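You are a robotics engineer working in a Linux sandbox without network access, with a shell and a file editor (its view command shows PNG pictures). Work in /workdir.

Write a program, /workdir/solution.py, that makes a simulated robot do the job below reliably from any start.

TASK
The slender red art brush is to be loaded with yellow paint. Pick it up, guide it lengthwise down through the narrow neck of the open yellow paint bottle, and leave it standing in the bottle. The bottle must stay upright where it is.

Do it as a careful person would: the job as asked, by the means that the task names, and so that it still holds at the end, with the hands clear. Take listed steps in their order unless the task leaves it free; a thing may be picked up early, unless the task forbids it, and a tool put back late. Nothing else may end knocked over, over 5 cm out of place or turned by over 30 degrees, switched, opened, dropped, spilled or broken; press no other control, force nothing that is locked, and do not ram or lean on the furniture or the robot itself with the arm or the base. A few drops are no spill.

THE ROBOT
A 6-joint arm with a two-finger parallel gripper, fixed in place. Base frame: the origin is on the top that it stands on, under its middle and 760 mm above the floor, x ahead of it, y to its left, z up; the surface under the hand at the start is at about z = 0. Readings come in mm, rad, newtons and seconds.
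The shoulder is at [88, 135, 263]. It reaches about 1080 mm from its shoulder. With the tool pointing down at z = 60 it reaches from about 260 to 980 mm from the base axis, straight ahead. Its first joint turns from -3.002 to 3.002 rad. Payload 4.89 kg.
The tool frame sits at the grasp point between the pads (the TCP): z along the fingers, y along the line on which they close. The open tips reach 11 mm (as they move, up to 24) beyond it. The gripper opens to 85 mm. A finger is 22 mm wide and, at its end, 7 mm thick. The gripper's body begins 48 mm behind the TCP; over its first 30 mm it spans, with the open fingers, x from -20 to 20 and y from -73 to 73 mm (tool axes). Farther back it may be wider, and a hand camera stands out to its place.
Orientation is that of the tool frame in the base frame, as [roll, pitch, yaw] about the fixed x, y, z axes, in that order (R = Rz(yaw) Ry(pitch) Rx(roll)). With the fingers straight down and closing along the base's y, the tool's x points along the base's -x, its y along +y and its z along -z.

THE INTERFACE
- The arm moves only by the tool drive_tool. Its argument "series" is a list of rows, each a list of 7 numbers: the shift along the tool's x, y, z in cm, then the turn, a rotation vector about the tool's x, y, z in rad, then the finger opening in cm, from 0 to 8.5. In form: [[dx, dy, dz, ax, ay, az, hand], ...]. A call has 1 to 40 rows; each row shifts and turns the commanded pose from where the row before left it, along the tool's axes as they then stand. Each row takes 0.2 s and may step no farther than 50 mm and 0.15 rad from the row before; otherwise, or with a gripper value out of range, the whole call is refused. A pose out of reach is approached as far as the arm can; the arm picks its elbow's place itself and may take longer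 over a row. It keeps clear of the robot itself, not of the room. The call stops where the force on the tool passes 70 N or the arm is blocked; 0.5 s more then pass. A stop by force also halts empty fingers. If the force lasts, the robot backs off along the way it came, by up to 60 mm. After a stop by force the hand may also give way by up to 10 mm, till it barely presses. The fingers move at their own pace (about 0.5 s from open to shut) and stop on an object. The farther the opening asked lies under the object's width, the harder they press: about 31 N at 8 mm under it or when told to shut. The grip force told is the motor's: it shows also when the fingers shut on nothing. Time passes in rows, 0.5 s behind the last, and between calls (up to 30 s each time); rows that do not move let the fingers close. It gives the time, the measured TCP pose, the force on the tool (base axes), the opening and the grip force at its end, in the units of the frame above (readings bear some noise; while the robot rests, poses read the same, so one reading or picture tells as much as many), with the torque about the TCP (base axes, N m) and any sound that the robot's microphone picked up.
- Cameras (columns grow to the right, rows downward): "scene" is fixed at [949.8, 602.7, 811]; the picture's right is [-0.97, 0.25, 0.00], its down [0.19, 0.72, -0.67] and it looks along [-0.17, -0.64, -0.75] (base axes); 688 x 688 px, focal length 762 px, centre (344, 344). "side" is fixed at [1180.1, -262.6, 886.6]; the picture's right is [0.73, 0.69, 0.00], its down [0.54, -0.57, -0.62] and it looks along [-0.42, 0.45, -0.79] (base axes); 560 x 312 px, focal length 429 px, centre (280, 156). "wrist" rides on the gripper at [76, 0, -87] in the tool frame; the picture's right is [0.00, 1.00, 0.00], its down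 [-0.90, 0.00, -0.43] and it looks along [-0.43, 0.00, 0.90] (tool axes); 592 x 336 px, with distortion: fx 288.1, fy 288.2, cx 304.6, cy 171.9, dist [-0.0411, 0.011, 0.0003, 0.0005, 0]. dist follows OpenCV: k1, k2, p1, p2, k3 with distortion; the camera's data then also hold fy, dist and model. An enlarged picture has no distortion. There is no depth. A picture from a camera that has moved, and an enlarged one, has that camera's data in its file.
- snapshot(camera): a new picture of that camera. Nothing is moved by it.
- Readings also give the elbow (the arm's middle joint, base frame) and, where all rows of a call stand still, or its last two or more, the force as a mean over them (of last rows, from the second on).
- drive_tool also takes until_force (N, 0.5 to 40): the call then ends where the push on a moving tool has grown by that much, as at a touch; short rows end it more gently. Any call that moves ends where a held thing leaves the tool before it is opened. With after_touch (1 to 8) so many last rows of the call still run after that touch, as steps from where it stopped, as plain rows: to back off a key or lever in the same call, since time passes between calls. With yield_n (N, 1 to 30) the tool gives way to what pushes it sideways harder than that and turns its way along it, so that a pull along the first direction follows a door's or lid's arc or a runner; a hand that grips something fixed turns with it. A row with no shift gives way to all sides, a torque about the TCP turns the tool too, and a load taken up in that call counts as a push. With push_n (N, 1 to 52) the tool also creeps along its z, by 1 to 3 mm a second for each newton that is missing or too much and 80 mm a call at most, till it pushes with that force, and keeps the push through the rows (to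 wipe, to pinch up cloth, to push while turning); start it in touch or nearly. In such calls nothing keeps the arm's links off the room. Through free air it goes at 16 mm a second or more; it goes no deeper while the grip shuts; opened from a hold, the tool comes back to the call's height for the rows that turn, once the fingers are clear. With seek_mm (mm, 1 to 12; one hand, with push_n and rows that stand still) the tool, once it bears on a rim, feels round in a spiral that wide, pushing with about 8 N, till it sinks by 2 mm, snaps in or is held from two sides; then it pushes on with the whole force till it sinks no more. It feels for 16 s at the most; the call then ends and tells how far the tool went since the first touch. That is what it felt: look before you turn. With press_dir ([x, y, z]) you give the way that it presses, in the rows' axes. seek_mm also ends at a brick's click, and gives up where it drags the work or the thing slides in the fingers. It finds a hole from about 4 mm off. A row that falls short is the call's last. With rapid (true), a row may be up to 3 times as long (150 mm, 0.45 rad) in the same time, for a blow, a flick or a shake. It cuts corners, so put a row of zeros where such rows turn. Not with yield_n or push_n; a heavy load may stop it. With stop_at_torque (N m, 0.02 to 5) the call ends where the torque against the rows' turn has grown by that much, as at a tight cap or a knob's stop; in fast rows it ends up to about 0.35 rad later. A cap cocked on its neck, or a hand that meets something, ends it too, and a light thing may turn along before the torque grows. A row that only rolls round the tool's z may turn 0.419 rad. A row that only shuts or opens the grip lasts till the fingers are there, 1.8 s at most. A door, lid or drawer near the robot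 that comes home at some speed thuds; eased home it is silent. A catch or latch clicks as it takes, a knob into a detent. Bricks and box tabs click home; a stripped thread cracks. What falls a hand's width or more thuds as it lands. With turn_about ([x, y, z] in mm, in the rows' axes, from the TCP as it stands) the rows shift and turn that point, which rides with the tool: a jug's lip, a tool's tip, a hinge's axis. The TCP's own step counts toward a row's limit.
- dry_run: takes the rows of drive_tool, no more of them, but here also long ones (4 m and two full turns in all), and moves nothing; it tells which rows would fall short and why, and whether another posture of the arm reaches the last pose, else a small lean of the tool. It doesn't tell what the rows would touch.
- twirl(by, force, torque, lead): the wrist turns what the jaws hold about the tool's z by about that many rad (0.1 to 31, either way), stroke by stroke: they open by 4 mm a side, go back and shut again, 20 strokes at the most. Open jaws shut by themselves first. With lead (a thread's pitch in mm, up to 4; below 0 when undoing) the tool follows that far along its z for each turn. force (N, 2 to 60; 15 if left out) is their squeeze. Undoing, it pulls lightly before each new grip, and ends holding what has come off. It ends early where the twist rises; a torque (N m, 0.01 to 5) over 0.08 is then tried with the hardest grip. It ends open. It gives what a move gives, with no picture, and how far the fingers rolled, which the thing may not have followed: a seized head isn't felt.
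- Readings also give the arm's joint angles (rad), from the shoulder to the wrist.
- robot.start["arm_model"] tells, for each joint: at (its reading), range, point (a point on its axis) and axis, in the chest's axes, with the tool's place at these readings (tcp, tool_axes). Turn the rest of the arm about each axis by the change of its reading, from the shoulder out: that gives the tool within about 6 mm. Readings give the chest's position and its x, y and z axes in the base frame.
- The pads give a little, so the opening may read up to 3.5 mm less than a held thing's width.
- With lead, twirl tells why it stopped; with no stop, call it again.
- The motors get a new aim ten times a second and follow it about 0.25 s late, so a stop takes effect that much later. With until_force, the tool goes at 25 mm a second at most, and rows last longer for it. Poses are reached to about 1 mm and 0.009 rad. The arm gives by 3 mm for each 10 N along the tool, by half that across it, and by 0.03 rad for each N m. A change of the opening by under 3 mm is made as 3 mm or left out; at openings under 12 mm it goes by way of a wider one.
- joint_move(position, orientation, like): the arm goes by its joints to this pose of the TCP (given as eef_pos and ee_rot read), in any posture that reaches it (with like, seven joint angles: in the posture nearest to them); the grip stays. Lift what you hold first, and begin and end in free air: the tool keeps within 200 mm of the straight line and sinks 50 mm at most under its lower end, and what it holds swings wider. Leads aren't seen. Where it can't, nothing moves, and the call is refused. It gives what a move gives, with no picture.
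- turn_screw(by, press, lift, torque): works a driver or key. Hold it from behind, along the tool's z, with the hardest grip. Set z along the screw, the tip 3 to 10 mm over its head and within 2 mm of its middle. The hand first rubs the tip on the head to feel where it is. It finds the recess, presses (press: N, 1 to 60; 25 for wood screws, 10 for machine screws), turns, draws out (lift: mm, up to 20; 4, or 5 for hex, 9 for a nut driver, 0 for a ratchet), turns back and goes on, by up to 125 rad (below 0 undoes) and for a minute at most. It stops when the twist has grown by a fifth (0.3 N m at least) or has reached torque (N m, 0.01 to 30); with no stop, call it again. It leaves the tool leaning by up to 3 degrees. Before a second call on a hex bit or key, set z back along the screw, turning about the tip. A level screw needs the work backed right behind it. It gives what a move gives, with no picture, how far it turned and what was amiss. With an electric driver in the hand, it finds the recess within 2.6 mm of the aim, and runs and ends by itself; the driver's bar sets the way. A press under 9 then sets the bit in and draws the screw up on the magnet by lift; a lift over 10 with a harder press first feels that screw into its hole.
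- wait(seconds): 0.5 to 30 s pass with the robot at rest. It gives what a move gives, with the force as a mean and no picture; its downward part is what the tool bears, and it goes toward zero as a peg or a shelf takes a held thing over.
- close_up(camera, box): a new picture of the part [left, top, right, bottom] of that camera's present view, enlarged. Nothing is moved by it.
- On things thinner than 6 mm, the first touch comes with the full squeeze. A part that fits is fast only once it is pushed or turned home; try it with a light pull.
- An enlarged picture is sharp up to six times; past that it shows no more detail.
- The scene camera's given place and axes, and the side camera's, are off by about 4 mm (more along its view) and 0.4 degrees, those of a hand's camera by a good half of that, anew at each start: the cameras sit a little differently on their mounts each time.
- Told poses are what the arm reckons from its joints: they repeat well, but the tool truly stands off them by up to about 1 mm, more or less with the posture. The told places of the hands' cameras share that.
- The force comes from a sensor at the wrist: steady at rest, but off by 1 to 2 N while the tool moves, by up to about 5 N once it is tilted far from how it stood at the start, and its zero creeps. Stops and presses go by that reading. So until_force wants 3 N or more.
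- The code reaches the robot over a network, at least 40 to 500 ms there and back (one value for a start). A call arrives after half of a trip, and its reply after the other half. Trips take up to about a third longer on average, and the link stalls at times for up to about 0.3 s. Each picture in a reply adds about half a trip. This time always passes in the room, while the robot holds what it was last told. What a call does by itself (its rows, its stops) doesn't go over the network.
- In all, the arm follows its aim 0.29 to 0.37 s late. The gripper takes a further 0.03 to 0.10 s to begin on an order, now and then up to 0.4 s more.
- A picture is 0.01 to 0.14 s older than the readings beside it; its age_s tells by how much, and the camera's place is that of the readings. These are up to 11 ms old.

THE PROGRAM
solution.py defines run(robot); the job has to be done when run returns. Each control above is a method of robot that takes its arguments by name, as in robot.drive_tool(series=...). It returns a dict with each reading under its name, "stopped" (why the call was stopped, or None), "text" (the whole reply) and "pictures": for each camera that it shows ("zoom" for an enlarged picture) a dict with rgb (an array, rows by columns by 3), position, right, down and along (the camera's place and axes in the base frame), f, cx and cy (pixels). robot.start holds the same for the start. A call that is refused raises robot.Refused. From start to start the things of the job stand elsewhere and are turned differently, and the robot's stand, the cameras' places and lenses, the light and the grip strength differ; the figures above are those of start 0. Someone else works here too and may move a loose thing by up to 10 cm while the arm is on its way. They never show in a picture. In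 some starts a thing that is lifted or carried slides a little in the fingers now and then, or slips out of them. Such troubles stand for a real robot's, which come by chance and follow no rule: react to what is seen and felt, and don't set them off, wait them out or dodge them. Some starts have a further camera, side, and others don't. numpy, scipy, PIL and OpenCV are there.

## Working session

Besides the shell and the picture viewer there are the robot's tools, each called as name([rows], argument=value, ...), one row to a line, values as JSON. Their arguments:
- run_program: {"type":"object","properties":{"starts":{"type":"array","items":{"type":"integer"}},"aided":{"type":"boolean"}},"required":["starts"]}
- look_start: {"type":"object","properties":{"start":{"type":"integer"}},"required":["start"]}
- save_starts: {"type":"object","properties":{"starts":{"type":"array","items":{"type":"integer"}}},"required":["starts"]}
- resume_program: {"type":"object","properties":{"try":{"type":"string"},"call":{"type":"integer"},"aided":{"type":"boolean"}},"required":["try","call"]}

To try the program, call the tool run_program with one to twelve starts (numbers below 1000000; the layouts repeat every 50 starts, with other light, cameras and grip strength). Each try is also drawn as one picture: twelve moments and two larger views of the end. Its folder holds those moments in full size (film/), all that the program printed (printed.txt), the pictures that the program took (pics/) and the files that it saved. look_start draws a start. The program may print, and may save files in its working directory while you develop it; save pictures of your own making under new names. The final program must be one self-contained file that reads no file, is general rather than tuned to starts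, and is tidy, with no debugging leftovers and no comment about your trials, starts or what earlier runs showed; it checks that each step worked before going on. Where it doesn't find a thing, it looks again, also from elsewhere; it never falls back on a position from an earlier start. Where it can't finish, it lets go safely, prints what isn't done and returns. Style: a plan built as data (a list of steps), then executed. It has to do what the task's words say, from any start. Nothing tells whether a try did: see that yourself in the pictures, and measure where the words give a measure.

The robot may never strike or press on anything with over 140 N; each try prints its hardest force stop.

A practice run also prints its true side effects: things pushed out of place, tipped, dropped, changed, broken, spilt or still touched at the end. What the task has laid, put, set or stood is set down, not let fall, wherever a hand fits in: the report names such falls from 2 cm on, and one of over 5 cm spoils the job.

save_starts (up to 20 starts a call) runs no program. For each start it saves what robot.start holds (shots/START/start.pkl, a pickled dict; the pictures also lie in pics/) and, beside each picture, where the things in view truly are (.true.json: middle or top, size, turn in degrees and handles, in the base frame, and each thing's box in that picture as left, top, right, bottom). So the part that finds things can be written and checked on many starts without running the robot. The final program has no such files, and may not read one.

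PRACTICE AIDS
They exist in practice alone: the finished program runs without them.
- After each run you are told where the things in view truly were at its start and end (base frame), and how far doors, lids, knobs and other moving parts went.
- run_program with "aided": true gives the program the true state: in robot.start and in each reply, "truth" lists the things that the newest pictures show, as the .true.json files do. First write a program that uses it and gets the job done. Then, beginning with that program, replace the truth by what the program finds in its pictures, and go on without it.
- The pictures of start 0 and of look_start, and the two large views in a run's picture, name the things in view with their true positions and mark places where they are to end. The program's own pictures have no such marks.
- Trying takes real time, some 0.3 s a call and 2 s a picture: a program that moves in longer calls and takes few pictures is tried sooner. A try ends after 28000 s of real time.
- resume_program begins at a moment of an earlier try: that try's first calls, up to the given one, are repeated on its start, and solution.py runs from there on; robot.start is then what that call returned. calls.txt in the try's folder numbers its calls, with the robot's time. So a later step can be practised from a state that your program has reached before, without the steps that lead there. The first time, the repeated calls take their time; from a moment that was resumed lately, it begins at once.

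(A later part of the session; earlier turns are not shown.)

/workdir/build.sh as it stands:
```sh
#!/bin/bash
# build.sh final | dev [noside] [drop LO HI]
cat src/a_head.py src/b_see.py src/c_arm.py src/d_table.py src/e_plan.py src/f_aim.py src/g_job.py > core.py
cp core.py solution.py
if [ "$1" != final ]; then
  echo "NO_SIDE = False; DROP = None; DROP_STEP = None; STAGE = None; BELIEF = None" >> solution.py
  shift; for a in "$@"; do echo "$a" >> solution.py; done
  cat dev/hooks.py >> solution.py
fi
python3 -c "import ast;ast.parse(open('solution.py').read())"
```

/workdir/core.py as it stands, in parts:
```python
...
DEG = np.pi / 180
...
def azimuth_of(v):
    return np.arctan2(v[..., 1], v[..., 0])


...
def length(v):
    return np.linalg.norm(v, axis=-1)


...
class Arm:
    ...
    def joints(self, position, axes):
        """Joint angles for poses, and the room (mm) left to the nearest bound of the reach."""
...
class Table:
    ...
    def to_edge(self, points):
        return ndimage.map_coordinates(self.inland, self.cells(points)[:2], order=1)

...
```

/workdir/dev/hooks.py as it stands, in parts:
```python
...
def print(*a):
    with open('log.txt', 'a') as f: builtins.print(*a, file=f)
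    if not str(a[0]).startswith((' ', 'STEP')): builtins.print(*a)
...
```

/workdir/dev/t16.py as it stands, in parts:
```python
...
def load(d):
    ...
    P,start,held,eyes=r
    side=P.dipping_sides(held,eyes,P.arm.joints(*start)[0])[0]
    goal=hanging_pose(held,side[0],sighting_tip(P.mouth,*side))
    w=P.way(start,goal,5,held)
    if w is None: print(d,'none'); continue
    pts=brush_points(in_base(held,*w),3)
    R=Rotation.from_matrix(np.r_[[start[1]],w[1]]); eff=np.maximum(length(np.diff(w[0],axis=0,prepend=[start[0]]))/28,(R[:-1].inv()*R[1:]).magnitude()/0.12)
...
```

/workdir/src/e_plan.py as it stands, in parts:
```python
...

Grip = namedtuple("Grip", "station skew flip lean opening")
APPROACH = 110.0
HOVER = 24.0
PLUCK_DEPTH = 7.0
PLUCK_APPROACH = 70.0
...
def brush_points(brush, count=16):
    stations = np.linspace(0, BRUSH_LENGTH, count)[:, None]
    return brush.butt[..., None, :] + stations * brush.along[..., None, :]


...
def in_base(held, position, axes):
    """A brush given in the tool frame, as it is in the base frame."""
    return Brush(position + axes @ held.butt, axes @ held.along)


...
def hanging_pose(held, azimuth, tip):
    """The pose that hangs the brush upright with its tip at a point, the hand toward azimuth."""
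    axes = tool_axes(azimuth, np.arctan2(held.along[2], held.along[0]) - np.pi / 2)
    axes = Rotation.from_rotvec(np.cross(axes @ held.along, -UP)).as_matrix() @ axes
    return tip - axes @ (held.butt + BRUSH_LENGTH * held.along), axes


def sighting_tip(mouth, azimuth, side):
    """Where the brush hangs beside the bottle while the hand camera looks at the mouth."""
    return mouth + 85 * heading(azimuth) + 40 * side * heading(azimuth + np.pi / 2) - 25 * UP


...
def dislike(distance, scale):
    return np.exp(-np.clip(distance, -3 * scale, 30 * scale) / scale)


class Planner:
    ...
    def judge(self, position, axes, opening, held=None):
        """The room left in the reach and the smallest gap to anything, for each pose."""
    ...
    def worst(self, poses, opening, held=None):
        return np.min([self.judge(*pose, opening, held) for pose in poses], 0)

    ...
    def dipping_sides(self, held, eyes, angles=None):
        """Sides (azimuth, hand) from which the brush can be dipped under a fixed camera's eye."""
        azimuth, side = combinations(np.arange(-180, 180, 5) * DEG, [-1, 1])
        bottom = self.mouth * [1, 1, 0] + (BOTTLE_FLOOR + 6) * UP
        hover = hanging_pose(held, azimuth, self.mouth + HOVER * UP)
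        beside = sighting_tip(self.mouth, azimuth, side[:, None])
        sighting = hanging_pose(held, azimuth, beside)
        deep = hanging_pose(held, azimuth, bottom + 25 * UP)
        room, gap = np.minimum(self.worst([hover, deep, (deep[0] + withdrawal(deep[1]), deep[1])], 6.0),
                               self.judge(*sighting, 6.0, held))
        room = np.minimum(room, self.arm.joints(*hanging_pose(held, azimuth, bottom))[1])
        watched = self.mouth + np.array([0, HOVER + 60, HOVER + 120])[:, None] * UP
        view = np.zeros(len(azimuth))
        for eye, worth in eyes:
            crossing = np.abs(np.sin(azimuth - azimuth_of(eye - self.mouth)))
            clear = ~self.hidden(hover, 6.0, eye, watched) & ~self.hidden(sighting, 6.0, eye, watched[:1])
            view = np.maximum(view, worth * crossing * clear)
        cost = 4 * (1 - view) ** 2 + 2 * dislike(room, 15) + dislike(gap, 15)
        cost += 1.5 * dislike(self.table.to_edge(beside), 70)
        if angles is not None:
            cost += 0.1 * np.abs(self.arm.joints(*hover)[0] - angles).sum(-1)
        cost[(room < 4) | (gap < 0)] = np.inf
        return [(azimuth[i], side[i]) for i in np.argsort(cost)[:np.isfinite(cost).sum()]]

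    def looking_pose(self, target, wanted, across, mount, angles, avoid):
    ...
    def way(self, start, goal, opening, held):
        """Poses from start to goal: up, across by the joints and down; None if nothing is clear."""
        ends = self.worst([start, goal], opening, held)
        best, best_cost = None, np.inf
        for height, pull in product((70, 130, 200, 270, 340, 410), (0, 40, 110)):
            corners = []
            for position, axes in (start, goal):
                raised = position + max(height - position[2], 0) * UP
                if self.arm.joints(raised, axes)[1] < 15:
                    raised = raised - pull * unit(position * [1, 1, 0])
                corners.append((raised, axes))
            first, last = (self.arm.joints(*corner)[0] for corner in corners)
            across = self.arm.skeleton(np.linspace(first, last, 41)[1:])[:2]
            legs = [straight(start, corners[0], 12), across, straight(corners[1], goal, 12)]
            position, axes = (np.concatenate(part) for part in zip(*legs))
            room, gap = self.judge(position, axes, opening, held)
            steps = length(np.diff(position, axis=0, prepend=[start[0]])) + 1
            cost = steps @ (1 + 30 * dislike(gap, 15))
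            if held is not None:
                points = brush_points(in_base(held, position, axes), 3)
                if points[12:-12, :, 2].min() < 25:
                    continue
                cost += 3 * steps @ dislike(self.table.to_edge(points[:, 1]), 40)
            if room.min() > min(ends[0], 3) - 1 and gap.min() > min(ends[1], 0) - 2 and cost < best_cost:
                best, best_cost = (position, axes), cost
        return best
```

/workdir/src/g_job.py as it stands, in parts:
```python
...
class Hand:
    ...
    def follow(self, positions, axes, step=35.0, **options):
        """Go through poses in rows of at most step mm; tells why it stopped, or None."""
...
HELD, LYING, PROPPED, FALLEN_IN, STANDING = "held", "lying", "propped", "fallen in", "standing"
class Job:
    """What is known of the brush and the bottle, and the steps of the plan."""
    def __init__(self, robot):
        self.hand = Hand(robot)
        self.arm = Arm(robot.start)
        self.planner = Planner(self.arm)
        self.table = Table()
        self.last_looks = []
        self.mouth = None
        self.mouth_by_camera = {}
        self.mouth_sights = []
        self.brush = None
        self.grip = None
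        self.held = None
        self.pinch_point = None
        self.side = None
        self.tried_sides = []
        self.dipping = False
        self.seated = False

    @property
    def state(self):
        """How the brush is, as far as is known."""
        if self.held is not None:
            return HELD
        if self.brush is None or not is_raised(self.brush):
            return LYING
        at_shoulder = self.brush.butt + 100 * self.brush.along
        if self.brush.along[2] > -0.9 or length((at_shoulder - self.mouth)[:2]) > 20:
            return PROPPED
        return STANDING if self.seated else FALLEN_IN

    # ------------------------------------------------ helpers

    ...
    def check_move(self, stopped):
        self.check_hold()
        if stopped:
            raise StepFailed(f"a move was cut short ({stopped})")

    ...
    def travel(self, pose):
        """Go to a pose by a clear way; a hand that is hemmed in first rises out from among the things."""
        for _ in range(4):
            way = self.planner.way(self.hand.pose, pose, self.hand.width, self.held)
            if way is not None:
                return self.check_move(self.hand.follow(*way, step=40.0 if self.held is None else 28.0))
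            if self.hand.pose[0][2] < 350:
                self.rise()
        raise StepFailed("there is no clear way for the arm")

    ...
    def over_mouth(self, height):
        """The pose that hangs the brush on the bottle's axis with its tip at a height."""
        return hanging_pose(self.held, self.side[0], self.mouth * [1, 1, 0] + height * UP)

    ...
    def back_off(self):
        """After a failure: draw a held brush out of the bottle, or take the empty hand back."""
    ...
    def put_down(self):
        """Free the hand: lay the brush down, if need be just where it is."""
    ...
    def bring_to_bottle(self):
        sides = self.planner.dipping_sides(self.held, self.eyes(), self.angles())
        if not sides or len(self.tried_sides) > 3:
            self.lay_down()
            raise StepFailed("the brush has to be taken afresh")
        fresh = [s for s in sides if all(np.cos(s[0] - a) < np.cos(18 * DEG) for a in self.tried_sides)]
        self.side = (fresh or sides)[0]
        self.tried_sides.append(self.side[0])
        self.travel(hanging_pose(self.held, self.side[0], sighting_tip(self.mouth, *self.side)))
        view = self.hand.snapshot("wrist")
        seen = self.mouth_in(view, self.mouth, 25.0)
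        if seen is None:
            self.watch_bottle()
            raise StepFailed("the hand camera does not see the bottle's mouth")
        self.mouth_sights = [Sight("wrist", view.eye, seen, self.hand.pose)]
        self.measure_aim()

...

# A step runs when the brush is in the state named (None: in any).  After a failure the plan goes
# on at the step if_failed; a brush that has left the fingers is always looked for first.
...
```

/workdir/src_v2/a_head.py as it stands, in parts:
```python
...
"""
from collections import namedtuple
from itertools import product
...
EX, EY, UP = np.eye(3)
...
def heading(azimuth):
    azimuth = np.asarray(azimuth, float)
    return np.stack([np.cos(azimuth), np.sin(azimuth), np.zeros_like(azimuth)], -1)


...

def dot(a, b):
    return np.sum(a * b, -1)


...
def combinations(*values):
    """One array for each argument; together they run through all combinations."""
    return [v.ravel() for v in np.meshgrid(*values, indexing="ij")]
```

```bash
cd /workdir && cp -r src src_v3 && python3 - <<'EOF'
def sub(p, a, b):
    s=open(p).read(); assert s.count(a)==1,(p,a,s.count(a)); open(p,'w').write(s.replace(a,b))
e='src/e_plan.py'
sub(e,"product((70, 130, 200, 270, 340, 410), (0, 40, 110))","product((70, 100, 135, 170, 215, 270, 340, 410), (0, 40, 110))")
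sub(e,"""                cost += 3 * steps @ dislike(self.table.to_edge(points[:, 1]), 40)
""","""                # Carry it low and well over the table.
                height = points[:, 1, 2]
                cost += steps @ (height / 50 + 12 * dislike(self.table.to_edge(points[:, 1]), 20 + height / 2))
""")
EOF
./build.sh dev; python3 dev/t16.py runs/01[589]_*
```

```text
015_start122  rows 19 corner z 100 mean mid z 123 mean low z 61 edge min 61 mean 83 risk 6.7 gap 18
015_start18   rows 26 corner z 170 mean mid z 204 mean low z 155 edge min 135 mean 174 risk 6.6 gap 16
015_start22   rows 17 corner z 135 mean mid z 128 mean low z 67 edge min 126 mean 134 risk 3.5 gap 38
015_start23   rows 24 corner z 135 mean mid z 186 mean low z 133 edge min 150 mean 205 risk 4.0 gap 4
015_start24   rows 19 corner z 135 mean mid z 126 mean low z 68 edge min 181 mean 216 risk 1.4 gap 15
015_start28   rows 27 corner z 170 mean mid z 189 mean low z 140 edge min 194 mean 237 risk 3.4 gap 39
015_start30   rows 18 corner z 170 mean mid z 139 mean low z 80 edge min 161 mean 187 risk 2.2 gap 25
015_start54   rows 17 corner z 170 mean mid z 135 mean low z 78 edge min 76 mean 123 risk 4.5 gap 27
015_start7    rows 20 corner z 135 mean mid z 146 mean low z 87 edge min 77 mean 126 risk 5.9 gap 23
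015_start72   rows 17 corner z 135 mean mid z 128 mean low z 67 edge min 105 mean 115 risk 4.3 gap 36
015_start8    rows 32 corner z 270 mean mid z 227 mean low z 184 edge min 55 mean 112 risk 14.9 gap 0
018_start0    rows 18 corner z 100 mean mid z 125 mean low z 61 edge min 109 mean 164 risk 2.4 gap 48
018_start1    rows 19 corner z 71 mean mid z 145 mean low z 87 edge min 111 mean 230 risk 1.6 gap 48
018_start10   rows 29 corner z 170 mean mid z 195 mean low z 147 edge min 216 mean 256 risk 3.2 gap 27
018_start11   rows 15 corner z 100 mean mid z 131 mean low z 62 edge min 82 mean 137 risk 3.0 gap 4
018_start12   rows 29 corner z 270 mean mid z 213 mean low z 167 edge min 50 mean 113 risk 12.6 gap 5
018_start2    rows 20 corner z 71 mean mid z 147 mean low z 88 edge min 103 mean 159 risk 3.9 gap 30
018_start3    rows 17 corner z 135 mean mid z 126 mean low z 66 edge min 111 mean 143 risk 3.1 gap 23
018_start5    rows 28 corner z 170 mean mid z 197 mean low z 148 edge min 175 mean 202 risk 5.2 gap 36
018_start6    rows 21 corner z 215 mean mid z 172 mean low z 123 edge min 103 mean 139 risk 5.8 gap 30
018_start9    rows 19 corner z 170 mean mid z 138 mean low z 81 edge min 105 mean 180 risk 2.8 gap 43
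019_start13   rows 20 corner z 71 mean mid z 117 mean low z 54 edge min 183 mean 206 risk 1.5 gap 42
019_start14   rows 23 corner z 71 mean mid z 145 mean low z 89 edge min 159 mean 220 risk 2.1 gap 47
019_start16   rows 29 corner z 215 mean mid z 193 mean low z 145 edge min 68 mean 172 risk 7.7 gap 9
019_start17   rows 18 corner z 135 mean mid z 132 mean low z 71 edge min 115 mean 168 risk 2.6 gap 21
019_start18   rows 27 corner z 170 mean mid z 206 mean low z 158 edge min 133 mean 165 risk 7.3 gap 16
019_start19   rows 23 corner z 71 mean mid z 148 mean low z 94 edge min 119 mean 158 risk 4.2 gap 30
019_start21   rows 17 corner z 71 mean mid z 127 mean low z 64 edge min 164 mean 180 risk 2.0 gap 39
019_start28   rows 26 corner z 170 mean mid z 193 mean low z 143 edge min 176 mean 205 risk 4.5 gap 27
019_start30   rows 18 corner z 170 mean mid z 138 mean low z 79 edge min 183 mean 213 risk 1.8 gap 8
019_start31   rows 36 corner z 71 mean mid z 124 mean low z 65 edge min 96 mean 134 risk 7.6 gap 23
019_start33   rows 19 corner z 170 mean mid z 135 mean low z 77 edge min 118 mean 185 risk 2.5 gap 18
019_start34   rows 24 corner z 170 mean mid z 175 mean low z 127 edge min 131 mean 173 risk 5.0 gap 29
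```

```bash
cd /workdir && python3 - <<'EOF'
def sub(p, a, b):
    s=open(p).read(); assert s.count(a)==1,(p,a,s.count(a)); open(p,'w').write(s.replace(a,b))
e='src/e_plan.py'
sub(e,"cost = steps @ (1 + 30 * dislike(gap, 15))","cost = steps @ (1 + 30 * dislike(gap, 15) + 400 * dislike(gap, 6))")
EOF
./build.sh dev; cat > dev/t17.py <<'EOF'
import sys; sys.path.insert(0,'.'); sys.path.insert(0,'dev')
from t16 import *
import time
tot=[]
for d in sys.argv[1:]:
    r=load(d)
    if r is None: continue
    P,start,held,eyes=r
    sides=P.dipping_sides(held,eyes,P.arm.joints(*start)[0])
    ch=[]
    for s in sides:
        if all(s[1]!=c[1] or np.cos(s[0]-c[0])<np.cos(22*DEG) for c in ch): ch.append(s)
    out=[]; t=time.time()
    for side in ch[:8]:
        goal=hanging_pose(held,side[0],sighting_tip(P.mouth,*side))
        w=P.way(start,goal,5,held)
        if w is None: out.append('none'); continue
        pts=brush_points(in_base(held,*w),3)
        R=Rotation.from_matrix(np.r_[[start[1]],w[1]]); eff=np.maximum(length(np.diff(w[0],axis=0,prepend=[start[0]]))/28,(R[:-1].inv()*R[1:]).magnitude()/0.12)
        e=P.table.to_edge(pts[:,1]); risk=eff@np.exp(-e/(20+0.5*pts[:,1,2]))
        cr=abs(np.sin(side[0]-azimuth_of(eyes[0][0]-P.mouth)))
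        out.append('%4.0f%+d v%.2f r%4.1f g%2.0f'%(side[0]/DEG,side[1],cr,risk,P.judge(*w,5,held)[1].min()))
    print(d[5:].ljust(12),'|'.join(out),'%.1fs'%(time.time()-t))
EOF
python3 dev/t17.py runs/01[589]_*
```

```text
015_start122  175-1 v0.94 r10.8 g20|-160-1 v1.00 r 9.9 g20| 150-1 v0.71 r11.8 g20| 160+1 v0.82 r 7.1 g25|-135-1 v0.86 r11.9 g20|-175+1 v0.99 r11.4 g20| 135+1 v0.50 r12.3 g19|-145+1 v0.94 r11.1 g20 0.7s
015_start18  -145-1 v0.96 r 7.4 g20|-180+1 v0.94 r12.3 g48|-170-1 v0.99 r 3.7 g30|-155+1 v0.99 r11.9 g24| 165-1 v0.83 r 3.1 g35|-120-1 v0.76 r 9.6 g25| 155+1 v0.72 r 3.6 g14|-130+1 v0.86 r14.0 g37 0.6s
015_start22   170-1 v0.90 r 3.5 g38|-165-1 v1.00 r 4.8 g25| 145-1 v0.64 r 2.5 g48| 160+1 v0.82 r 6.1 g23|-140-1 v0.91 r 5.5 g38|-175+1 v0.98 r12.1 g48| 135+1 v0.49 r 3.8 g41|-150+1 v0.97 r 9.5 g20 0.6s
015_start23   175+1 v0.90 r 8.4 g22| 150+1 v1.00 r 3.8 g29| 125-1 v0.91 r 4.3 g19| 125+1 v0.91 r 4.0 g16| 170-1 v0.94 r 6.6 g20| -60+1 v0.87 r 4.7 g12| -55-1 v0.91 r15.8 g25| 100-1 v0.65 r 3.4 g13 0.7s
015_start24   160+1 v1.00 r 3.9 g24|-180-1 v0.97 r 6.3 g40|-175+1 v0.94 r 1.5 g26| 155-1 v0.99 r 5.7 g33|-155-1 v0.77 r 3.8 g28| 135+1 v0.87 r 3.3 g16|-150+1 v0.71 r 2.5 g29| 130-1 v0.82 r 3.4 g23 0.7s
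015_start28  -165-1 v0.98 r 3.4 g39| 170-1 v0.98 r 2.7 g35| 165+1 v0.95 r 4.7 g21|-170+1 v0.99 r 8.9 g27| 145-1 v0.79 r 2.8 g29|-145+1 v0.84 r 8.1 g15|-140-1 v0.79 r 4.9 g32| 140+1 v0.74 r 3.5 g31 0.6s
015_start30   135-1 v0.93 r 3.0 g27| 160-1 v1.00 r 2.3 g27| 130+1 v0.90 r 4.9 g24|-175-1 v0.87 r 9.1 g18| 155+1 v1.00 r 8.6 g18| 110-1 v0.70 r 4.1 g27|-180+1 v0.91 r11.2 g14| 105+1 v0.63 r 4.3 g27 0.6s
015_start54   110-1 v0.91 r 4.5 g27| 110+1 v0.91 r 4.9 g27| 135-1 v1.00 r 4.4 g27| 160-1 v0.91 r 6.0 g27| 135+1 v1.00 r 7.1 g27| 160+1 v0.91 r16.1 g21|  85-1 v0.64 r 4.2 g27|  85+1 v0.64 r 5.1 g27 0.6s
015_start7   -150-1 v1.00 r 6.3 g25|-175-1 v0.90 r10.2 g24|-125-1 v0.91 r 6.4 g35|  75+1 v0.72 r 8.1 g38|-180+1 v0.86 r 9.3 g34| 160-1 v0.63 r 9.8 g18|-155+1 v1.00 r 8.3 g30|  85-1 v0.58 r 8.4 g31 0.6s
015_start72   170-1 v0.91 r 4.3 g36|-165-1 v1.00 r 5.6 g23| 145-1 v0.64 r 3.3 g34| 160+1 v0.82 r 6.9 g22|-140-1 v0.91 r 6.2 g36|-175+1 v0.99 r13.9 g40| 135+1 v0.50 r 4.3 g34|-150+1 v0.97 r10.8 g20 0.7s
015_start8    155-1 v0.97 r17.6 g27|-180-1 v0.98 r17.7 g21| 130-1 v0.78 r18.0 g41| 135+1 v0.83 r17.7 g39| 160+1 v0.99 r18.1 g28|-155-1 v0.80 r17.8 g28| 110+1 v0.52 r17.0 g38|-175+1 v0.96 r17.4 g34 0.7s
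018_start0   -160+1 v0.99 r 2.4 g48| 175+1 v0.97 r 2.4 g48|-155-1 v0.97 r 2.1 g48|-180-1 v0.98 r 2.6 g33|-135+1 v0.82 r 2.8 g48|-130-1 v0.77 r 2.2 g48| 150+1 v0.76 r 3.0 g48| 155-1 v0.82 r 3.8 g37 0.7s
018_start1     40-1 v0.99 r 1.6 g48|  45+1 v0.97 r 1.8 g48|  65-1 v0.83 r 1.5 g48|-125-1 v0.91 r 9.4 g48|  70+1 v0.77 r 1.8 g48|-125+1 v0.91 r 8.0 g48|-100-1 v0.65 r 8.6 g48|-100+1 v0.65 r 7.2 g48 0.8s
018_start10  -145-1 v0.93 r 4.0 g40|-145+1 v0.93 r 8.4 g33|-120-1 v1.00 r 5.0 g35|  85+1 v0.88 r 3.2 g48|-120+1 v1.00 r 6.8 g19|  95-1 v0.79 r 3.4 g38| -95-1 v0.88 r 7.1 g39| -95+1 v0.88 r 7.2 g14 0.8s
018_start11  -160-1 v0.96 r 3.0 g 4|-135-1 v0.99 r 8.6 g 5|-170+1 v0.90 r 4.0 g 4|-145+1 v1.00 r 4.5 g 4| 175-1 v0.75 r10.0 g 5|-110-1 v0.83 r13.0 g 5|-120+1 v0.91 r 4.3 g 4|  70+1 v0.83 r 9.1 g 5 0.7s
018_start12   170-1 v0.93 r15.1 g28|-165-1 v1.00 r15.4 g36| 145-1 v0.68 r14.9 g38|  50+1 v0.79 r13.5 g33| 150+1 v0.74 r15.7 g38|  60-1 v0.67 r14.0 g32|-140-1 v0.89 r15.3 g24| 175+1 v0.95 r16.9 g31 0.7s
018_start2    170-1 v0.94 r 3.9 g30|-165-1 v1.00 r 6.0 g30| 145-1 v0.71 r 2.7 g30| 155+1 v0.82 r 4.6 g30|-140-1 v0.86 r 8.8 g27|-180+1 v0.99 r 7.9 g20| 130+1 v0.50 r 3.0 g30|-155+1 v0.96 r13.2 g12 0.8s
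018_start3    -55+1 v0.98 r 3.1 g23| 145-1 v0.99 r 8.4 g23| 120-1 v0.96 r 8.6 g23| 145+1 v0.99 r 4.2 g18| 120+1 v0.96 r 6.0 g23| -60-1 v0.96 r 5.3 g23| -80+1 v0.80 r 4.3 g23|  95-1 v0.75 r 8.8 g23 0.8s
018_start5   -150-1 v1.00 r 5.2 g36|-165+1 v0.96 r10.0 g29|-175-1 v0.89 r 4.3 g36|-125-1 v0.92 r 7.5 g37|-140+1 v0.99 r 9.5 g18| 170+1 v0.74 r 5.4 g21|-115+1 v0.84 r10.5 g19|  75+1 v0.73 r 6.0 g39 1.0s
018_start6     55+1 v0.97 r 5.8 g30|  65-1 v0.91 r 5.4 g30|-155-1 v0.96 r11.4 g31|-130-1 v0.99 r10.1 g30|-155+1 v0.96 r 8.4 g22|  80+1 v0.78 r 5.6 g30|-105-1 v0.83 r11.5 g30|-130+1 v0.99 r 9.1 g29 0.8s
018_start9     40-1 v0.89 r 2.8 g43|  40+1 v0.89 r 2.7 g43|  65-1 v0.62 r 2.5 g43|  65+1 v0.62 r 2.6 g31| 140-1 v0.60 r 8.5 g40| 135+1 v0.53 r 9.7 g43| -40+1 v0.60 r18.3 g43|-105+1 v0.47 r 7.7 g16 0.7s
019_start13   165-1 v0.97 r 1.5 g42|-170-1 v0.98 r 2.6 g42| 160+1 v0.95 r 2.4 g42| 140-1 v0.79 r 1.7 g44|-175+1 v0.99 r 4.1 g42|-145-1 v0.80 r 4.1 g42| 135+1 v0.73 r 2.1 g46|-150+1 v0.85 r 5.7 g42 0.8s
019_start14   165-1 v0.97 r 2.1 g47| 160+1 v0.99 r 3.2 g48| 140-1 v0.98 r 2.6 g39| 135+1 v0.96 r 2.8 g48|-175+1 v0.84 r 3.2 g48|-170-1 v0.79 r 2.1 g48| 115-1 v0.80 r 5.8 g30| 110+1 v0.74 r 2.7 g39 0.7s
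019_start16   175-1 v1.00 r 9.7 g26| 175+1 v1.00 r14.0 g27|-160-1 v0.92 r 9.1 g30|-160+1 v0.92 r12.5 g21| 150-1 v0.89 r12.4 g40| 150+1 v0.89 r12.2 g14|-135-1 v0.67 r10.4 g32|-135+1 v0.67 r13.6 g38 0.6s
019_start17  -170+1 v0.96 r 2.6 g21|-145+1 v0.99 r 3.3 g21|-140-1 v0.97 r 2.9 g21|-165-1 v0.98 r 3.2 g21|-120+1 v0.84 r 2.8 g21|-115-1 v0.79 r 2.1 g21| 165+1 v0.74 r 3.5 g21| 170-1 v0.80 r 9.5 g21 0.7s
019_start18  -145-1 v0.96 r 8.2 g20|-180+1 v0.94 r13.4 g48|-170-1 v0.99 r 3.8 g30|-155+1 v0.99 r13.0 g24| 165-1 v0.83 r 3.6 g40|-120-1 v0.76 r11.7 g31|-130+1 v0.86 r15.2 g35| 155+1 v0.72 r 4.0 g15 0.7s
019_start19  -170-1 v0.94 r 4.2 g30|-145-1 v1.00 r 4.0 g30|-175+1 v0.90 r 7.1 g31|-150+1 v1.00 r 5.8 g30|-120-1 v0.87 r 3.0 g30|-125+1 v0.91 r 4.8 g31| 165-1 v0.70 r 5.0 g31| 160+1 v0.64 r 5.8 g30 0.7s
019_start21    45+1 v1.00 r 2.0 g39|  60-1 v0.94 r 2.0 g39|  70+1 v0.87 r 1.9 g39|  85-1 v0.72 r 1.6 g39|-170-1 v0.86 r11.5 g48|  35-1 v0.99 r 2.7 g39|  20+1 v0.93 r 2.3 g39|-145-1 v0.99 r11.3 g32 0.7s
019_start28  -155-1 v0.93 r 5.3 g35| 160+1 v0.92 r 6.5 g27|-180-1 v1.00 r 3.1 g37| 155-1 v0.88 r 3.8 g38|-175+1 v1.00 r 8.8 g17|-150+1 v0.89 r10.8 g28|-130-1 v0.68 r 7.3 g38|-125+1 v0.61 r 9.0 g14 0.6s
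019_start30   130-1 v0.90 r 2.4 g26| 155-1 v1.00 r 3.0 g27| 130+1 v0.90 r 3.0 g27|-180-1 v0.91 r 3.1 g27| 155+1 v1.00 r 7.5 g26| 105-1 v0.63 r 2.2 g27|-180+1 v0.91 r10.2 g26| 105+1 v0.63 r 2.6 g27 0.7s
019_start31    40-1 v0.95 r 7.6 g23|  50+1 v0.88 r13.2 g29|-110+1 v0.67 r14.9 g27|-110-1 v0.67 r20.6 g26|  25+1 v1.00 r21.0 g43| -40+1 v0.47 r 3.3 g31|  15-1 v0.99 r 6.0 g32| -45-1 v0.39 r 9.1 g15 0.7s
019_start33   145+1 v0.93 r 2.5 g18|-180-1 v0.97 r 1.5 g17| 170+1 v1.00 r 1.9 g18| 155-1 v0.98 r 7.5 g18|-165+1 v0.88 r 2.7 g18| 130-1 v0.80 r 7.3 g18|-155-1 v0.78 r 2.1 g18|-140+1 v0.60 r 4.1 g18 0.7s
019_start34  -165+1 v1.00 r 5.0 g29|-140+1 v0.92 r 2.4 g15| 170+1 v0.89 r 4.4 g40|-145-1 v0.95 r 2.3 g25|-170-1 v0.99 r 4.2 g27|-120-1 v0.73 r 1.5 g38| 165-1 v0.85 r 6.2 g17|-115+1 v0.67 r 1.8 g41 0.7s
```

```bash
cd /workdir && python3 - <<'EOF'
def sub(p, a, b):
    s=open(p).read(); assert s.count(a)==1,(p,a,s.count(a)); open(p,'w').write(s.replace(a,b))
e='src/e_plan.py'; g='src/g_job.py'
sub(e,'''Grip = namedtuple("Grip", "station skew flip lean opening")
''','''Grip = namedtuple("Grip", "station skew flip lean opening")
Side = namedtuple("Side", "azimuth hand cost")
Way = namedtuple("Way", "positions axes cost")
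''')
sub(e,'''def sighting_tip(mouth, azimuth, side):
    """Where the brush hangs beside the bottle while the hand camera looks at the mouth."""
    return mouth + 85 * heading(azimuth) + 40 * side * heading(azimuth + np.pi / 2) - 25 * UP
''','''def sighting_tip(mouth, azimuth, hand):
    """Where the brush hangs, on the left or right hand, while the hand camera looks at the mouth."""
    return mouth + 85 * heading(azimuth) + 40 * hand * heading(azimuth + np.pi / 2) - 25 * UP
''')
sub(e,'''        """Sides (azimuth, hand) from which the brush can be dipped under a fixed camera's eye."""
        azimuth, side = combinations(''','''        """Sides from which the brush can be dipped under a fixed camera's eye, the best first."""
        azimuth, hand = combinations(''')
sub(e,"sighting_tip(self.mouth, azimuth, side[:, None])","sighting_tip(self.mouth, azimuth, hand[:, None])")
sub(e,'''        return [(azimuth[i], side[i]) for i in np.argsort(cost)[:np.isfinite(cost).sum()]]
''','''        sides = []
        for i in np.argsort(cost)[:np.isfinite(cost).sum()]:
            if all(s.hand != hand[i] or angle_between(s.azimuth, azimuth[i]) > 12 * DEG for s in sides):
                sides.append(Side(azimuth[i], hand[i], cost[i]))
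        return sides

    def sighting_pose(self, held, side):
        return hanging_pose(held, side.azimuth, sighting_tip(self.mouth, side.azimuth, side.hand))

    def handiest_side(self, sides, start, held):
        """The best of the first few sides once the way there is counted in."""
        def cost(side):
            way = self.way(start, self.sighting_pose(held, side), 6.0, held)
            return np.inf if way is None else side.cost + way.cost / 8000

        return min(sides[:10], key=cost)
''')
sub(e,'''        """Poses from start to goal: up, across by the joints and down; None if nothing is clear."""
        ends = self.worst([start, goal], opening, held)
        best, best_cost = None, np.inf
''','''        """A way from start to goal: up, across by the joints and down; None if nothing is clear.

        A held brush is kept low and well over the table.
        """
        ends = self.worst([start, goal], opening, held)
        ways = []
''')
s=open(e).read()
s=s[:s.index("                # Carry it low")]+'''                middle = points[:, 1]
                near_edge = dislike(self.table.to_edge(middle), 20 + middle[:, 2] / 2)
                cost += steps @ (middle[:, 2] / 50 + 12 * near_edge)
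            if room.min() > min(ends[0], 3) - 1 and gap.min() > min(ends[1], 0) - 2:
                ways.append(Way(position, axes, cost))
        return min(ways, key=lambda way: way.cost, default=None)
'''
open(e,'w').write(s)
sub('src/a_head.py','''def dot(a, b):''','''def angle_between(azimuth, other):
    return np.arccos(np.cos(azimuth - other))


def dot(a, b):''')
sub(g,'''                return self.check_move(self.hand.follow(*way, step=40.0 if self.held is None else 28.0))
''','''                step = 40.0 if self.held is None else 28.0
                return self.check_move(self.hand.follow(way.positions, way.axes, step))
''')
sub(g,'''        fresh = [s for s in sides if all(np.cos(s[0] - a) < np.cos(18 * DEG) for a in self.tried_sides)]
        self.side = (fresh or sides)[0]
        self.tried_sides.append(self.side[0])
        self.travel(hanging_pose(self.held, self.side[0], sighting_tip(self.mouth, *self.side)))
''','''        fresh = [side for side in sides
                 if all(angle_between(side.azimuth, tried.azimuth) > 18 * DEG for tried in self.tried_sides)]
        self.side = self.planner.handiest_side(fresh or sides, self.hand.pose, self.held)
        self.tried_sides.append(self.side)
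        self.travel(self.planner.sighting_pose(self.held, self.side))
''')
sub(g,"hanging_pose(self.held, self.side[0], self.mouth","hanging_pose(self.held, self.side.azimuth, self.mouth")
sub('dev/t16.py','''    side=P.dipping_sides(held,eyes,P.arm.joints(*start)[0])[0]
    goal=hanging_pose(held,side[0],sighting_tip(P.mouth,*side))
    w=P.way(start,goal,5,held)
    if w is None: print(d,'none'); continue
''','''    side=P.handiest_side(P.dipping_sides(held,eyes,P.arm.joints(*start)[0]),start,held)
    goal=P.sighting_pose(held,side)
    w=P.way(start,goal,5,held)
    if w is None: print(d,'none'); continue
    print('%4.0f v%.2f c%.2f w%5.0f'%(side[0]/DEG,abs(np.sin(side[0]-azimuth_of(eyes[0][0]-P.mouth))),side.cost,w.cost),end=' '); w=w[:2]
''')
EOF
./build.sh dev;  time python3 dev/t16.py runs/01[589]_*
```

```text
 160 v0.82 c0.85 w 4863 015_start122  rows 19 corner z 71 mean mid z 123 mean low z 60 edge min 65 mean 89 risk 6.3 gap 24
-175 v0.97 c0.90 w 4330 015_start18   rows 22 corner z 135 mean mid z 169 mean low z 113 edge min 120 mean 207 risk 3.3 gap 37
 170 v0.90 c0.81 w 3016 015_start22   rows 17 corner z 135 mean mid z 128 mean low z 67 edge min 126 mean 134 risk 3.5 gap 38
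 145 v1.00 c0.86 w 4690 015_start23   rows 22 corner z 170 mean mid z 166 mean low z 112 edge min 108 mean 201 risk 3.7 gap 26
-170 v0.91 c0.52 w 2818 015_start24   rows 20 corner z 71 mean mid z 122 mean low z 60 edge min 181 mean 201 risk 1.7 gap 26
-165 v0.98 c0.53 w 3364 015_start28   rows 27 corner z 170 mean mid z 189 mean low z 140 edge min 194 mean 237 risk 3.4 gap 39
 135 v0.93 c0.65 w 4490 015_start30   rows 20 corner z 215 mean mid z 157 mean low z 104 edge min 161 mean 185 risk 3.0 gap 27
 110 v0.91 c1.05 w 3675 015_start54   rows 17 corner z 170 mean mid z 135 mean low z 78 edge min 76 mean 123 risk 4.5 gap 27
  75 v0.72 c1.25 w 3459 015_start7    rows 39 corner z 270 mean mid z 220 mean low z 176 edge min 187 mean 205 risk 8.1 gap 38
 170 v0.91 c0.84 w 3317 015_start72   rows 17 corner z 135 mean mid z 128 mean low z 67 edge min 105 mean 115 risk 4.3 gap 36
 140 v0.88 c1.00 w 6135 015_start8    rows 38 corner z 340 mean mid z 269 mean low z 226 edge min 69 mean 120 risk 17.8 gap 35
-160 v0.99 c0.52 w 2855 018_start0    rows 18 corner z 100 mean mid z 125 mean low z 61 edge min 109 mean 164 risk 2.4 gap 48
  40 v0.99 c0.64 w 2794 018_start1    rows 19 corner z 71 mean mid z 145 mean low z 87 edge min 111 mean 230 risk 1.6 gap 48
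-145 v0.93 c0.51 w 3534 018_start10   rows 30 corner z 215 mean mid z 211 mean low z 165 edge min 216 mean 254 risk 4.0 gap 40
-140 v1.00 c0.85 w 8926 018_start11   rows 14 corner z 71 mean mid z 123 mean low z 53 edge min 82 mean 100 risk 4.0 gap 4
  50 v0.79 c1.42 w 3741 018_start12   rows 42 corner z 270 mean mid z 215 mean low z 168 edge min 102 mean 147 risk 13.5 gap 33
 170 v0.94 c0.90 w 3552 018_start2    rows 20 corner z 71 mean mid z 147 mean low z 88 edge min 103 mean 159 risk 3.9 gap 30
 -55 v0.98 c0.74 w 3968 018_start3    rows 17 corner z 135 mean mid z 126 mean low z 66 edge min 111 mean 143 risk 3.1 gap 23
-150 v1.00 c0.58 w 3589 018_start5    rows 28 corner z 170 mean mid z 197 mean low z 148 edge min 175 mean 202 risk 5.2 gap 36
  65 v0.91 c0.74 w 5385 018_start6    rows 20 corner z 215 mean mid z 168 mean low z 118 edge min 112 mean 138 risk 5.4 gap 30
  40 v0.89 c0.86 w 3314 018_start9    rows 19 corner z 170 mean mid z 138 mean low z 81 edge min 105 mean 180 risk 2.8 gap 43
 165 v0.97 c0.51 w 2087 019_start13   rows 20 corner z 71 mean mid z 117 mean low z 54 edge min 183 mean 206 risk 1.5 gap 42
 165 v0.97 c0.46 w 2137 019_start14   rows 23 corner z 71 mean mid z 145 mean low z 89 edge min 159 mean 220 risk 2.1 gap 47
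-155 v0.89 c0.67 w 4766 019_start16   rows 33 corner z 215 mean mid z 210 mean low z 167 edge min 68 mean 167 risk 9.5 gap 33
-170 v0.96 c0.62 w 3212 019_start17   rows 18 corner z 135 mean mid z 132 mean low z 71 edge min 115 mean 168 risk 2.6 gap 21
-175 v0.97 c0.90 w 4264 019_start18   rows 22 corner z 100 mean mid z 165 mean low z 107 edge min 117 mean 199 risk 3.3 gap 36
-170 v0.94 c0.51 w 2574 019_start19   rows 23 corner z 71 mean mid z 148 mean low z 94 edge min 119 mean 158 risk 4.2 gap 30
  45 v1.00 c0.67 w 2474 019_start21   rows 17 corner z 71 mean mid z 127 mean low z 64 edge min 164 mean 180 risk 2.0 gap 39
-170 v0.99 c0.68 w 3968 019_start28   rows 25 corner z 170 mean mid z 181 mean low z 130 edge min 163 mean 217 risk 3.6 gap 32
 130 v0.90 c0.71 w 3940 019_start30   rows 20 corner z 215 mean mid z 156 mean low z 103 edge min 183 mean 211 risk 2.4 gap 26
  40 v0.95 c1.09 w 4851 019_start31   rows 36 corner z 71 mean mid z 124 mean low z 65 edge min 96 mean 134 risk 7.6 gap 23
-170 v0.92 c0.60 w 3219 019_start33   rows 18 corner z 71 mean mid z 123 mean low z 58 edge min 118 mean 161 risk 2.4 gap 18
-135 v0.88 c0.68 w 3100 019_start34   rows 18 corner z 71 mean mid z 125 mean low z 61 edge min 126 mean 169 risk 2.2 gap 21
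real	0m35.873s
user	0m35.085s
sys	0m0.385s
```

```bash
cd /workdir && python3 - <<'EOF'
def sub(p, a, b):
    s=open(p).read(); assert s.count(a)==1,(p,a,s.count(a)); open(p,'w').write(s.replace(a,b))
e='src/e_plan.py'
sub(e,'''            steps = length(np.diff(position, axis=0, prepend=[start[0]])) + 1
''','''            shifts = length(np.diff(position, axis=0, prepend=[start[0]]))
            swings = 230 * length(np.diff(axes, axis=0, prepend=[start[1]]).swapaxes(1, 2)).max(-1)
            steps = np.maximum(shifts, swings) + 1
''')
sub(e,"way.cost / 8000","way.cost / 10000")
EOF
./build.sh dev;  python3 dev/t16.py runs/01[589]_* | cut -c1-150; awk 'length>110{print FILENAME": "FNR": "length}' src/*.py
```

```text
 160 v0.82 c0.85 w 8781 015_start122  rows 19 corner z 71 mean mid z 123 mean low z 60 edge min 65 mean 89 risk 6.3 gap 24
-175 v0.97 c0.90 w 5461 015_start18   rows 22 corner z 135 mean mid z 169 mean low z 113 edge min 120 mean 207 risk 3.3 gap 37
 170 v0.90 c0.81 w 4225 015_start22   rows 17 corner z 135 mean mid z 128 mean low z 67 edge min 126 mean 134 risk 3.5 gap 38
 145 v1.00 c0.86 w 5904 015_start23   rows 22 corner z 170 mean mid z 166 mean low z 112 edge min 108 mean 201 risk 3.7 gap 26
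-170 v0.91 c0.52 w 5051 015_start24   rows 20 corner z 71 mean mid z 122 mean low z 60 edge min 181 mean 201 risk 1.7 gap 26
-180 v1.00 c0.55 w 5858 015_start28   rows 25 corner z 170 mean mid z 178 mean low z 127 edge min 194 mean 237 risk 2.9 gap 39
 135 v0.93 c0.65 w 5734 015_start30   rows 20 corner z 215 mean mid z 157 mean low z 104 edge min 161 mean 185 risk 3.0 gap 27
 110 v0.91 c1.05 w 4760 015_start54   rows 17 corner z 170 mean mid z 135 mean low z 78 edge min 76 mean 123 risk 4.5 gap 27
-135 v0.97 c1.09 w 5399 015_start7    rows 18 corner z 71 mean mid z 127 mean low z 55 edge min 51 mean 94 risk 6.4 gap 34
 170 v0.91 c0.84 w 4673 015_start72   rows 17 corner z 135 mean mid z 128 mean low z 67 edge min 105 mean 115 risk 4.3 gap 36
 155 v0.97 c0.96 w15243 015_start8    rows 36 corner z 340 mean mid z 267 mean low z 225 edge min 55 mean 116 risk 17.6 gap 27
-160 v0.99 c0.52 w 3649 018_start0    rows 18 corner z 100 mean mid z 125 mean low z 61 edge min 109 mean 164 risk 2.4 gap 48
  40 v0.99 c0.64 w 3663 018_start1    rows 19 corner z 71 mean mid z 145 mean low z 87 edge min 111 mean 230 risk 1.6 gap 48
-145 v0.93 c0.51 w 7537 018_start10   rows 30 corner z 215 mean mid z 211 mean low z 165 edge min 216 mean 254 risk 4.0 gap 40
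-140 v1.00 c0.85 w13740 018_start11   rows 14 corner z 71 mean mid z 123 mean low z 53 edge min 82 mean 100 risk 4.0 gap 4
 170 v0.93 c0.98 w13388 018_start12   rows 32 corner z 340 mean mid z 254 mean low z 210 edge min 50 mean 118 risk 15.1 gap 28
 170 v0.94 c0.90 w 4905 018_start2    rows 20 corner z 71 mean mid z 147 mean low z 88 edge min 103 mean 159 risk 3.9 gap 30
 -55 v0.98 c0.74 w 4422 018_start3    rows 17 corner z 135 mean mid z 126 mean low z 66 edge min 111 mean 143 risk 3.1 gap 23
-165 v0.96 c0.62 w 6834 018_start5    rows 27 corner z 170 mean mid z 189 mean low z 139 edge min 172 mean 206 risk 4.5 gap 36
  55 v0.97 c0.70 w 6114 018_start6    rows 21 corner z 215 mean mid z 172 mean low z 123 edge min 103 mean 139 risk 5.8 gap 30
  40 v0.89 c0.86 w 4228 018_start9    rows 19 corner z 170 mean mid z 138 mean low z 81 edge min 105 mean 180 risk 2.8 gap 43
 165 v0.97 c0.51 w 3521 019_start13   rows 20 corner z 71 mean mid z 117 mean low z 54 edge min 183 mean 206 risk 1.5 gap 42
 165 v0.97 c0.46 w 4510 019_start14   rows 23 corner z 71 mean mid z 145 mean low z 89 edge min 159 mean 220 risk 2.1 gap 47
 175 v1.00 c0.55 w10942 019_start16   rows 31 corner z 270 mean mid z 215 mean low z 170 edge min 68 mean 165 risk 9.7 gap 26
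-170 v0.96 c0.62 w 4444 019_start17   rows 18 corner z 135 mean mid z 132 mean low z 71 edge min 115 mean 168 risk 2.6 gap 21
-175 v0.97 c0.90 w 5365 019_start18   rows 22 corner z 100 mean mid z 165 mean low z 107 edge min 117 mean 199 risk 3.3 gap 36
-155 v1.00 c0.54 w 5235 019_start19   rows 22 corner z 71 mean mid z 142 mean low z 86 edge min 118 mean 148 risk 4.2 gap 30
  45 v1.00 c0.67 w 3274 019_start21   rows 17 corner z 71 mean mid z 127 mean low z 64 edge min 164 mean 180 risk 2.0 gap 39
 175 v0.99 c0.71 w 5542 019_start28   rows 23 corner z 170 mean mid z 168 mean low z 114 edge min 156 mean 224 risk 2.9 gap 34
 130 v0.90 c0.71 w 5226 019_start30   rows 20 corner z 215 mean mid z 156 mean low z 103 edge min 183 mean 211 risk 2.4 gap 26
  40 v0.95 c1.09 w 9983 019_start31   rows 36 corner z 71 mean mid z 124 mean low z 65 edge min 96 mean 134 risk 7.6 gap 23
-170 v0.92 c0.60 w 4888 019_start33   rows 18 corner z 71 mean mid z 123 mean low z 58 edge min 118 mean 161 risk 2.4 gap 18
-130 v0.84 c0.77 w 3712 019_start34   rows 18 corner z 71 mean mid z 128 mean low z 64 edge min 132 mean 185 risk 1.9 gap 32
```

```bash
cd /workdir && python3 - <<'EOF'
def sub(p, a, b):
    s=open(p).read(); assert s.count(a)==1,(p,a,s.count(a)); open(p,'w').write(s.replace(a,b))
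g='src/g_job.py'
s=open(g).read()
s=s[:s.index("# A step runs when")]+'''# ---------------------------------------------------------------- the plan

# A step runs when the brush is in the state named (None: in any) and has so many tries.  After a
# failure the plan goes on at the step if_failed; a brush that has left the fingers is looked for first.
Step = namedtuple("Step", "name action when tries if_failed")

PLAN = [
    Step("find the bottle", Job.find_bottle, None, 3, "find the bottle"),
    Step("find the brush", Job.find_brush, None, 5, "find the brush"),
    Step("survey the table", Job.survey, None, 5, "find the bottle"),
    Step("lay the brush flat", Job.lay_flat, PROPPED, 8, "find the brush"),
    Step("lay the brush ready", Job.arrange_brush, LYING, 12, "find the brush"),
    Step("pick up the brush", Job.pick_up, LYING, 12, "find the brush"),
    Step("bring it to the bottle", Job.bring_to_bottle, HELD, 12, "bring it to the bottle"),
    Step("aim at the mouth", Job.aim, HELD, 12, "bring it to the bottle"),
    Step("lower it through the neck", Job.lower, HELD, 8, "bring it to the bottle"),
    Step("take hold of it again", Job.retake, FALLEN_IN, 5, "find the brush"),
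    Step("set it on the bottom", Job.touch_bottom, HELD, 5, "bring it to the bottle"),
    Step("let go", Job.release, HELD, 5, "check that it stands"),
    Step("check that it stands", Job.confirm, None, 8, "find the bottle"),
]
STEPS = {step.name: step for step in PLAN}


def carry_out(job, first):
    """Run the plan from the step first on; gives the step that failed, or None."""
    for step in PLAN[PLAN.index(first):]:
        try:
            if step.when in (None, job.state):
                step.action(job)
        except (StepFailed, job.hand.robot.Refused) as problem:
            print(f"{step.name}: {problem}")
            return step
    return None


def run(robot):
    job, first, failures = Job(robot), PLAN[0], Counter()
    while failed := carry_out(job, first):
        job.back_off()
        failures[failed] += 1
        giving_up = failures[failed] == failed.tries
        first = STEPS[failed.if_failed]
        if job.state == HELD and (giving_up or first.when != HELD):
            job.put_down()
        if giving_up:
            print(f"Not done: the brush has not been seen standing in the bottle; gave up at: {failed.name}")
            return
        if job.state != HELD and first.when == HELD:
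            first = STEPS["find the brush"]
    print("The brush stands in the yellow paint bottle.")
'''
open(g,'w').write(s)
sub('src/a_head.py',"from collections import namedtuple","from collections import Counter, namedtuple")
EOF
./build.sh dev "DROP=(2,40)" "DROP_STEP=('bring it to the bottle','aim at the mouth','lower it through the neck')"
```

```text
(no output)
```

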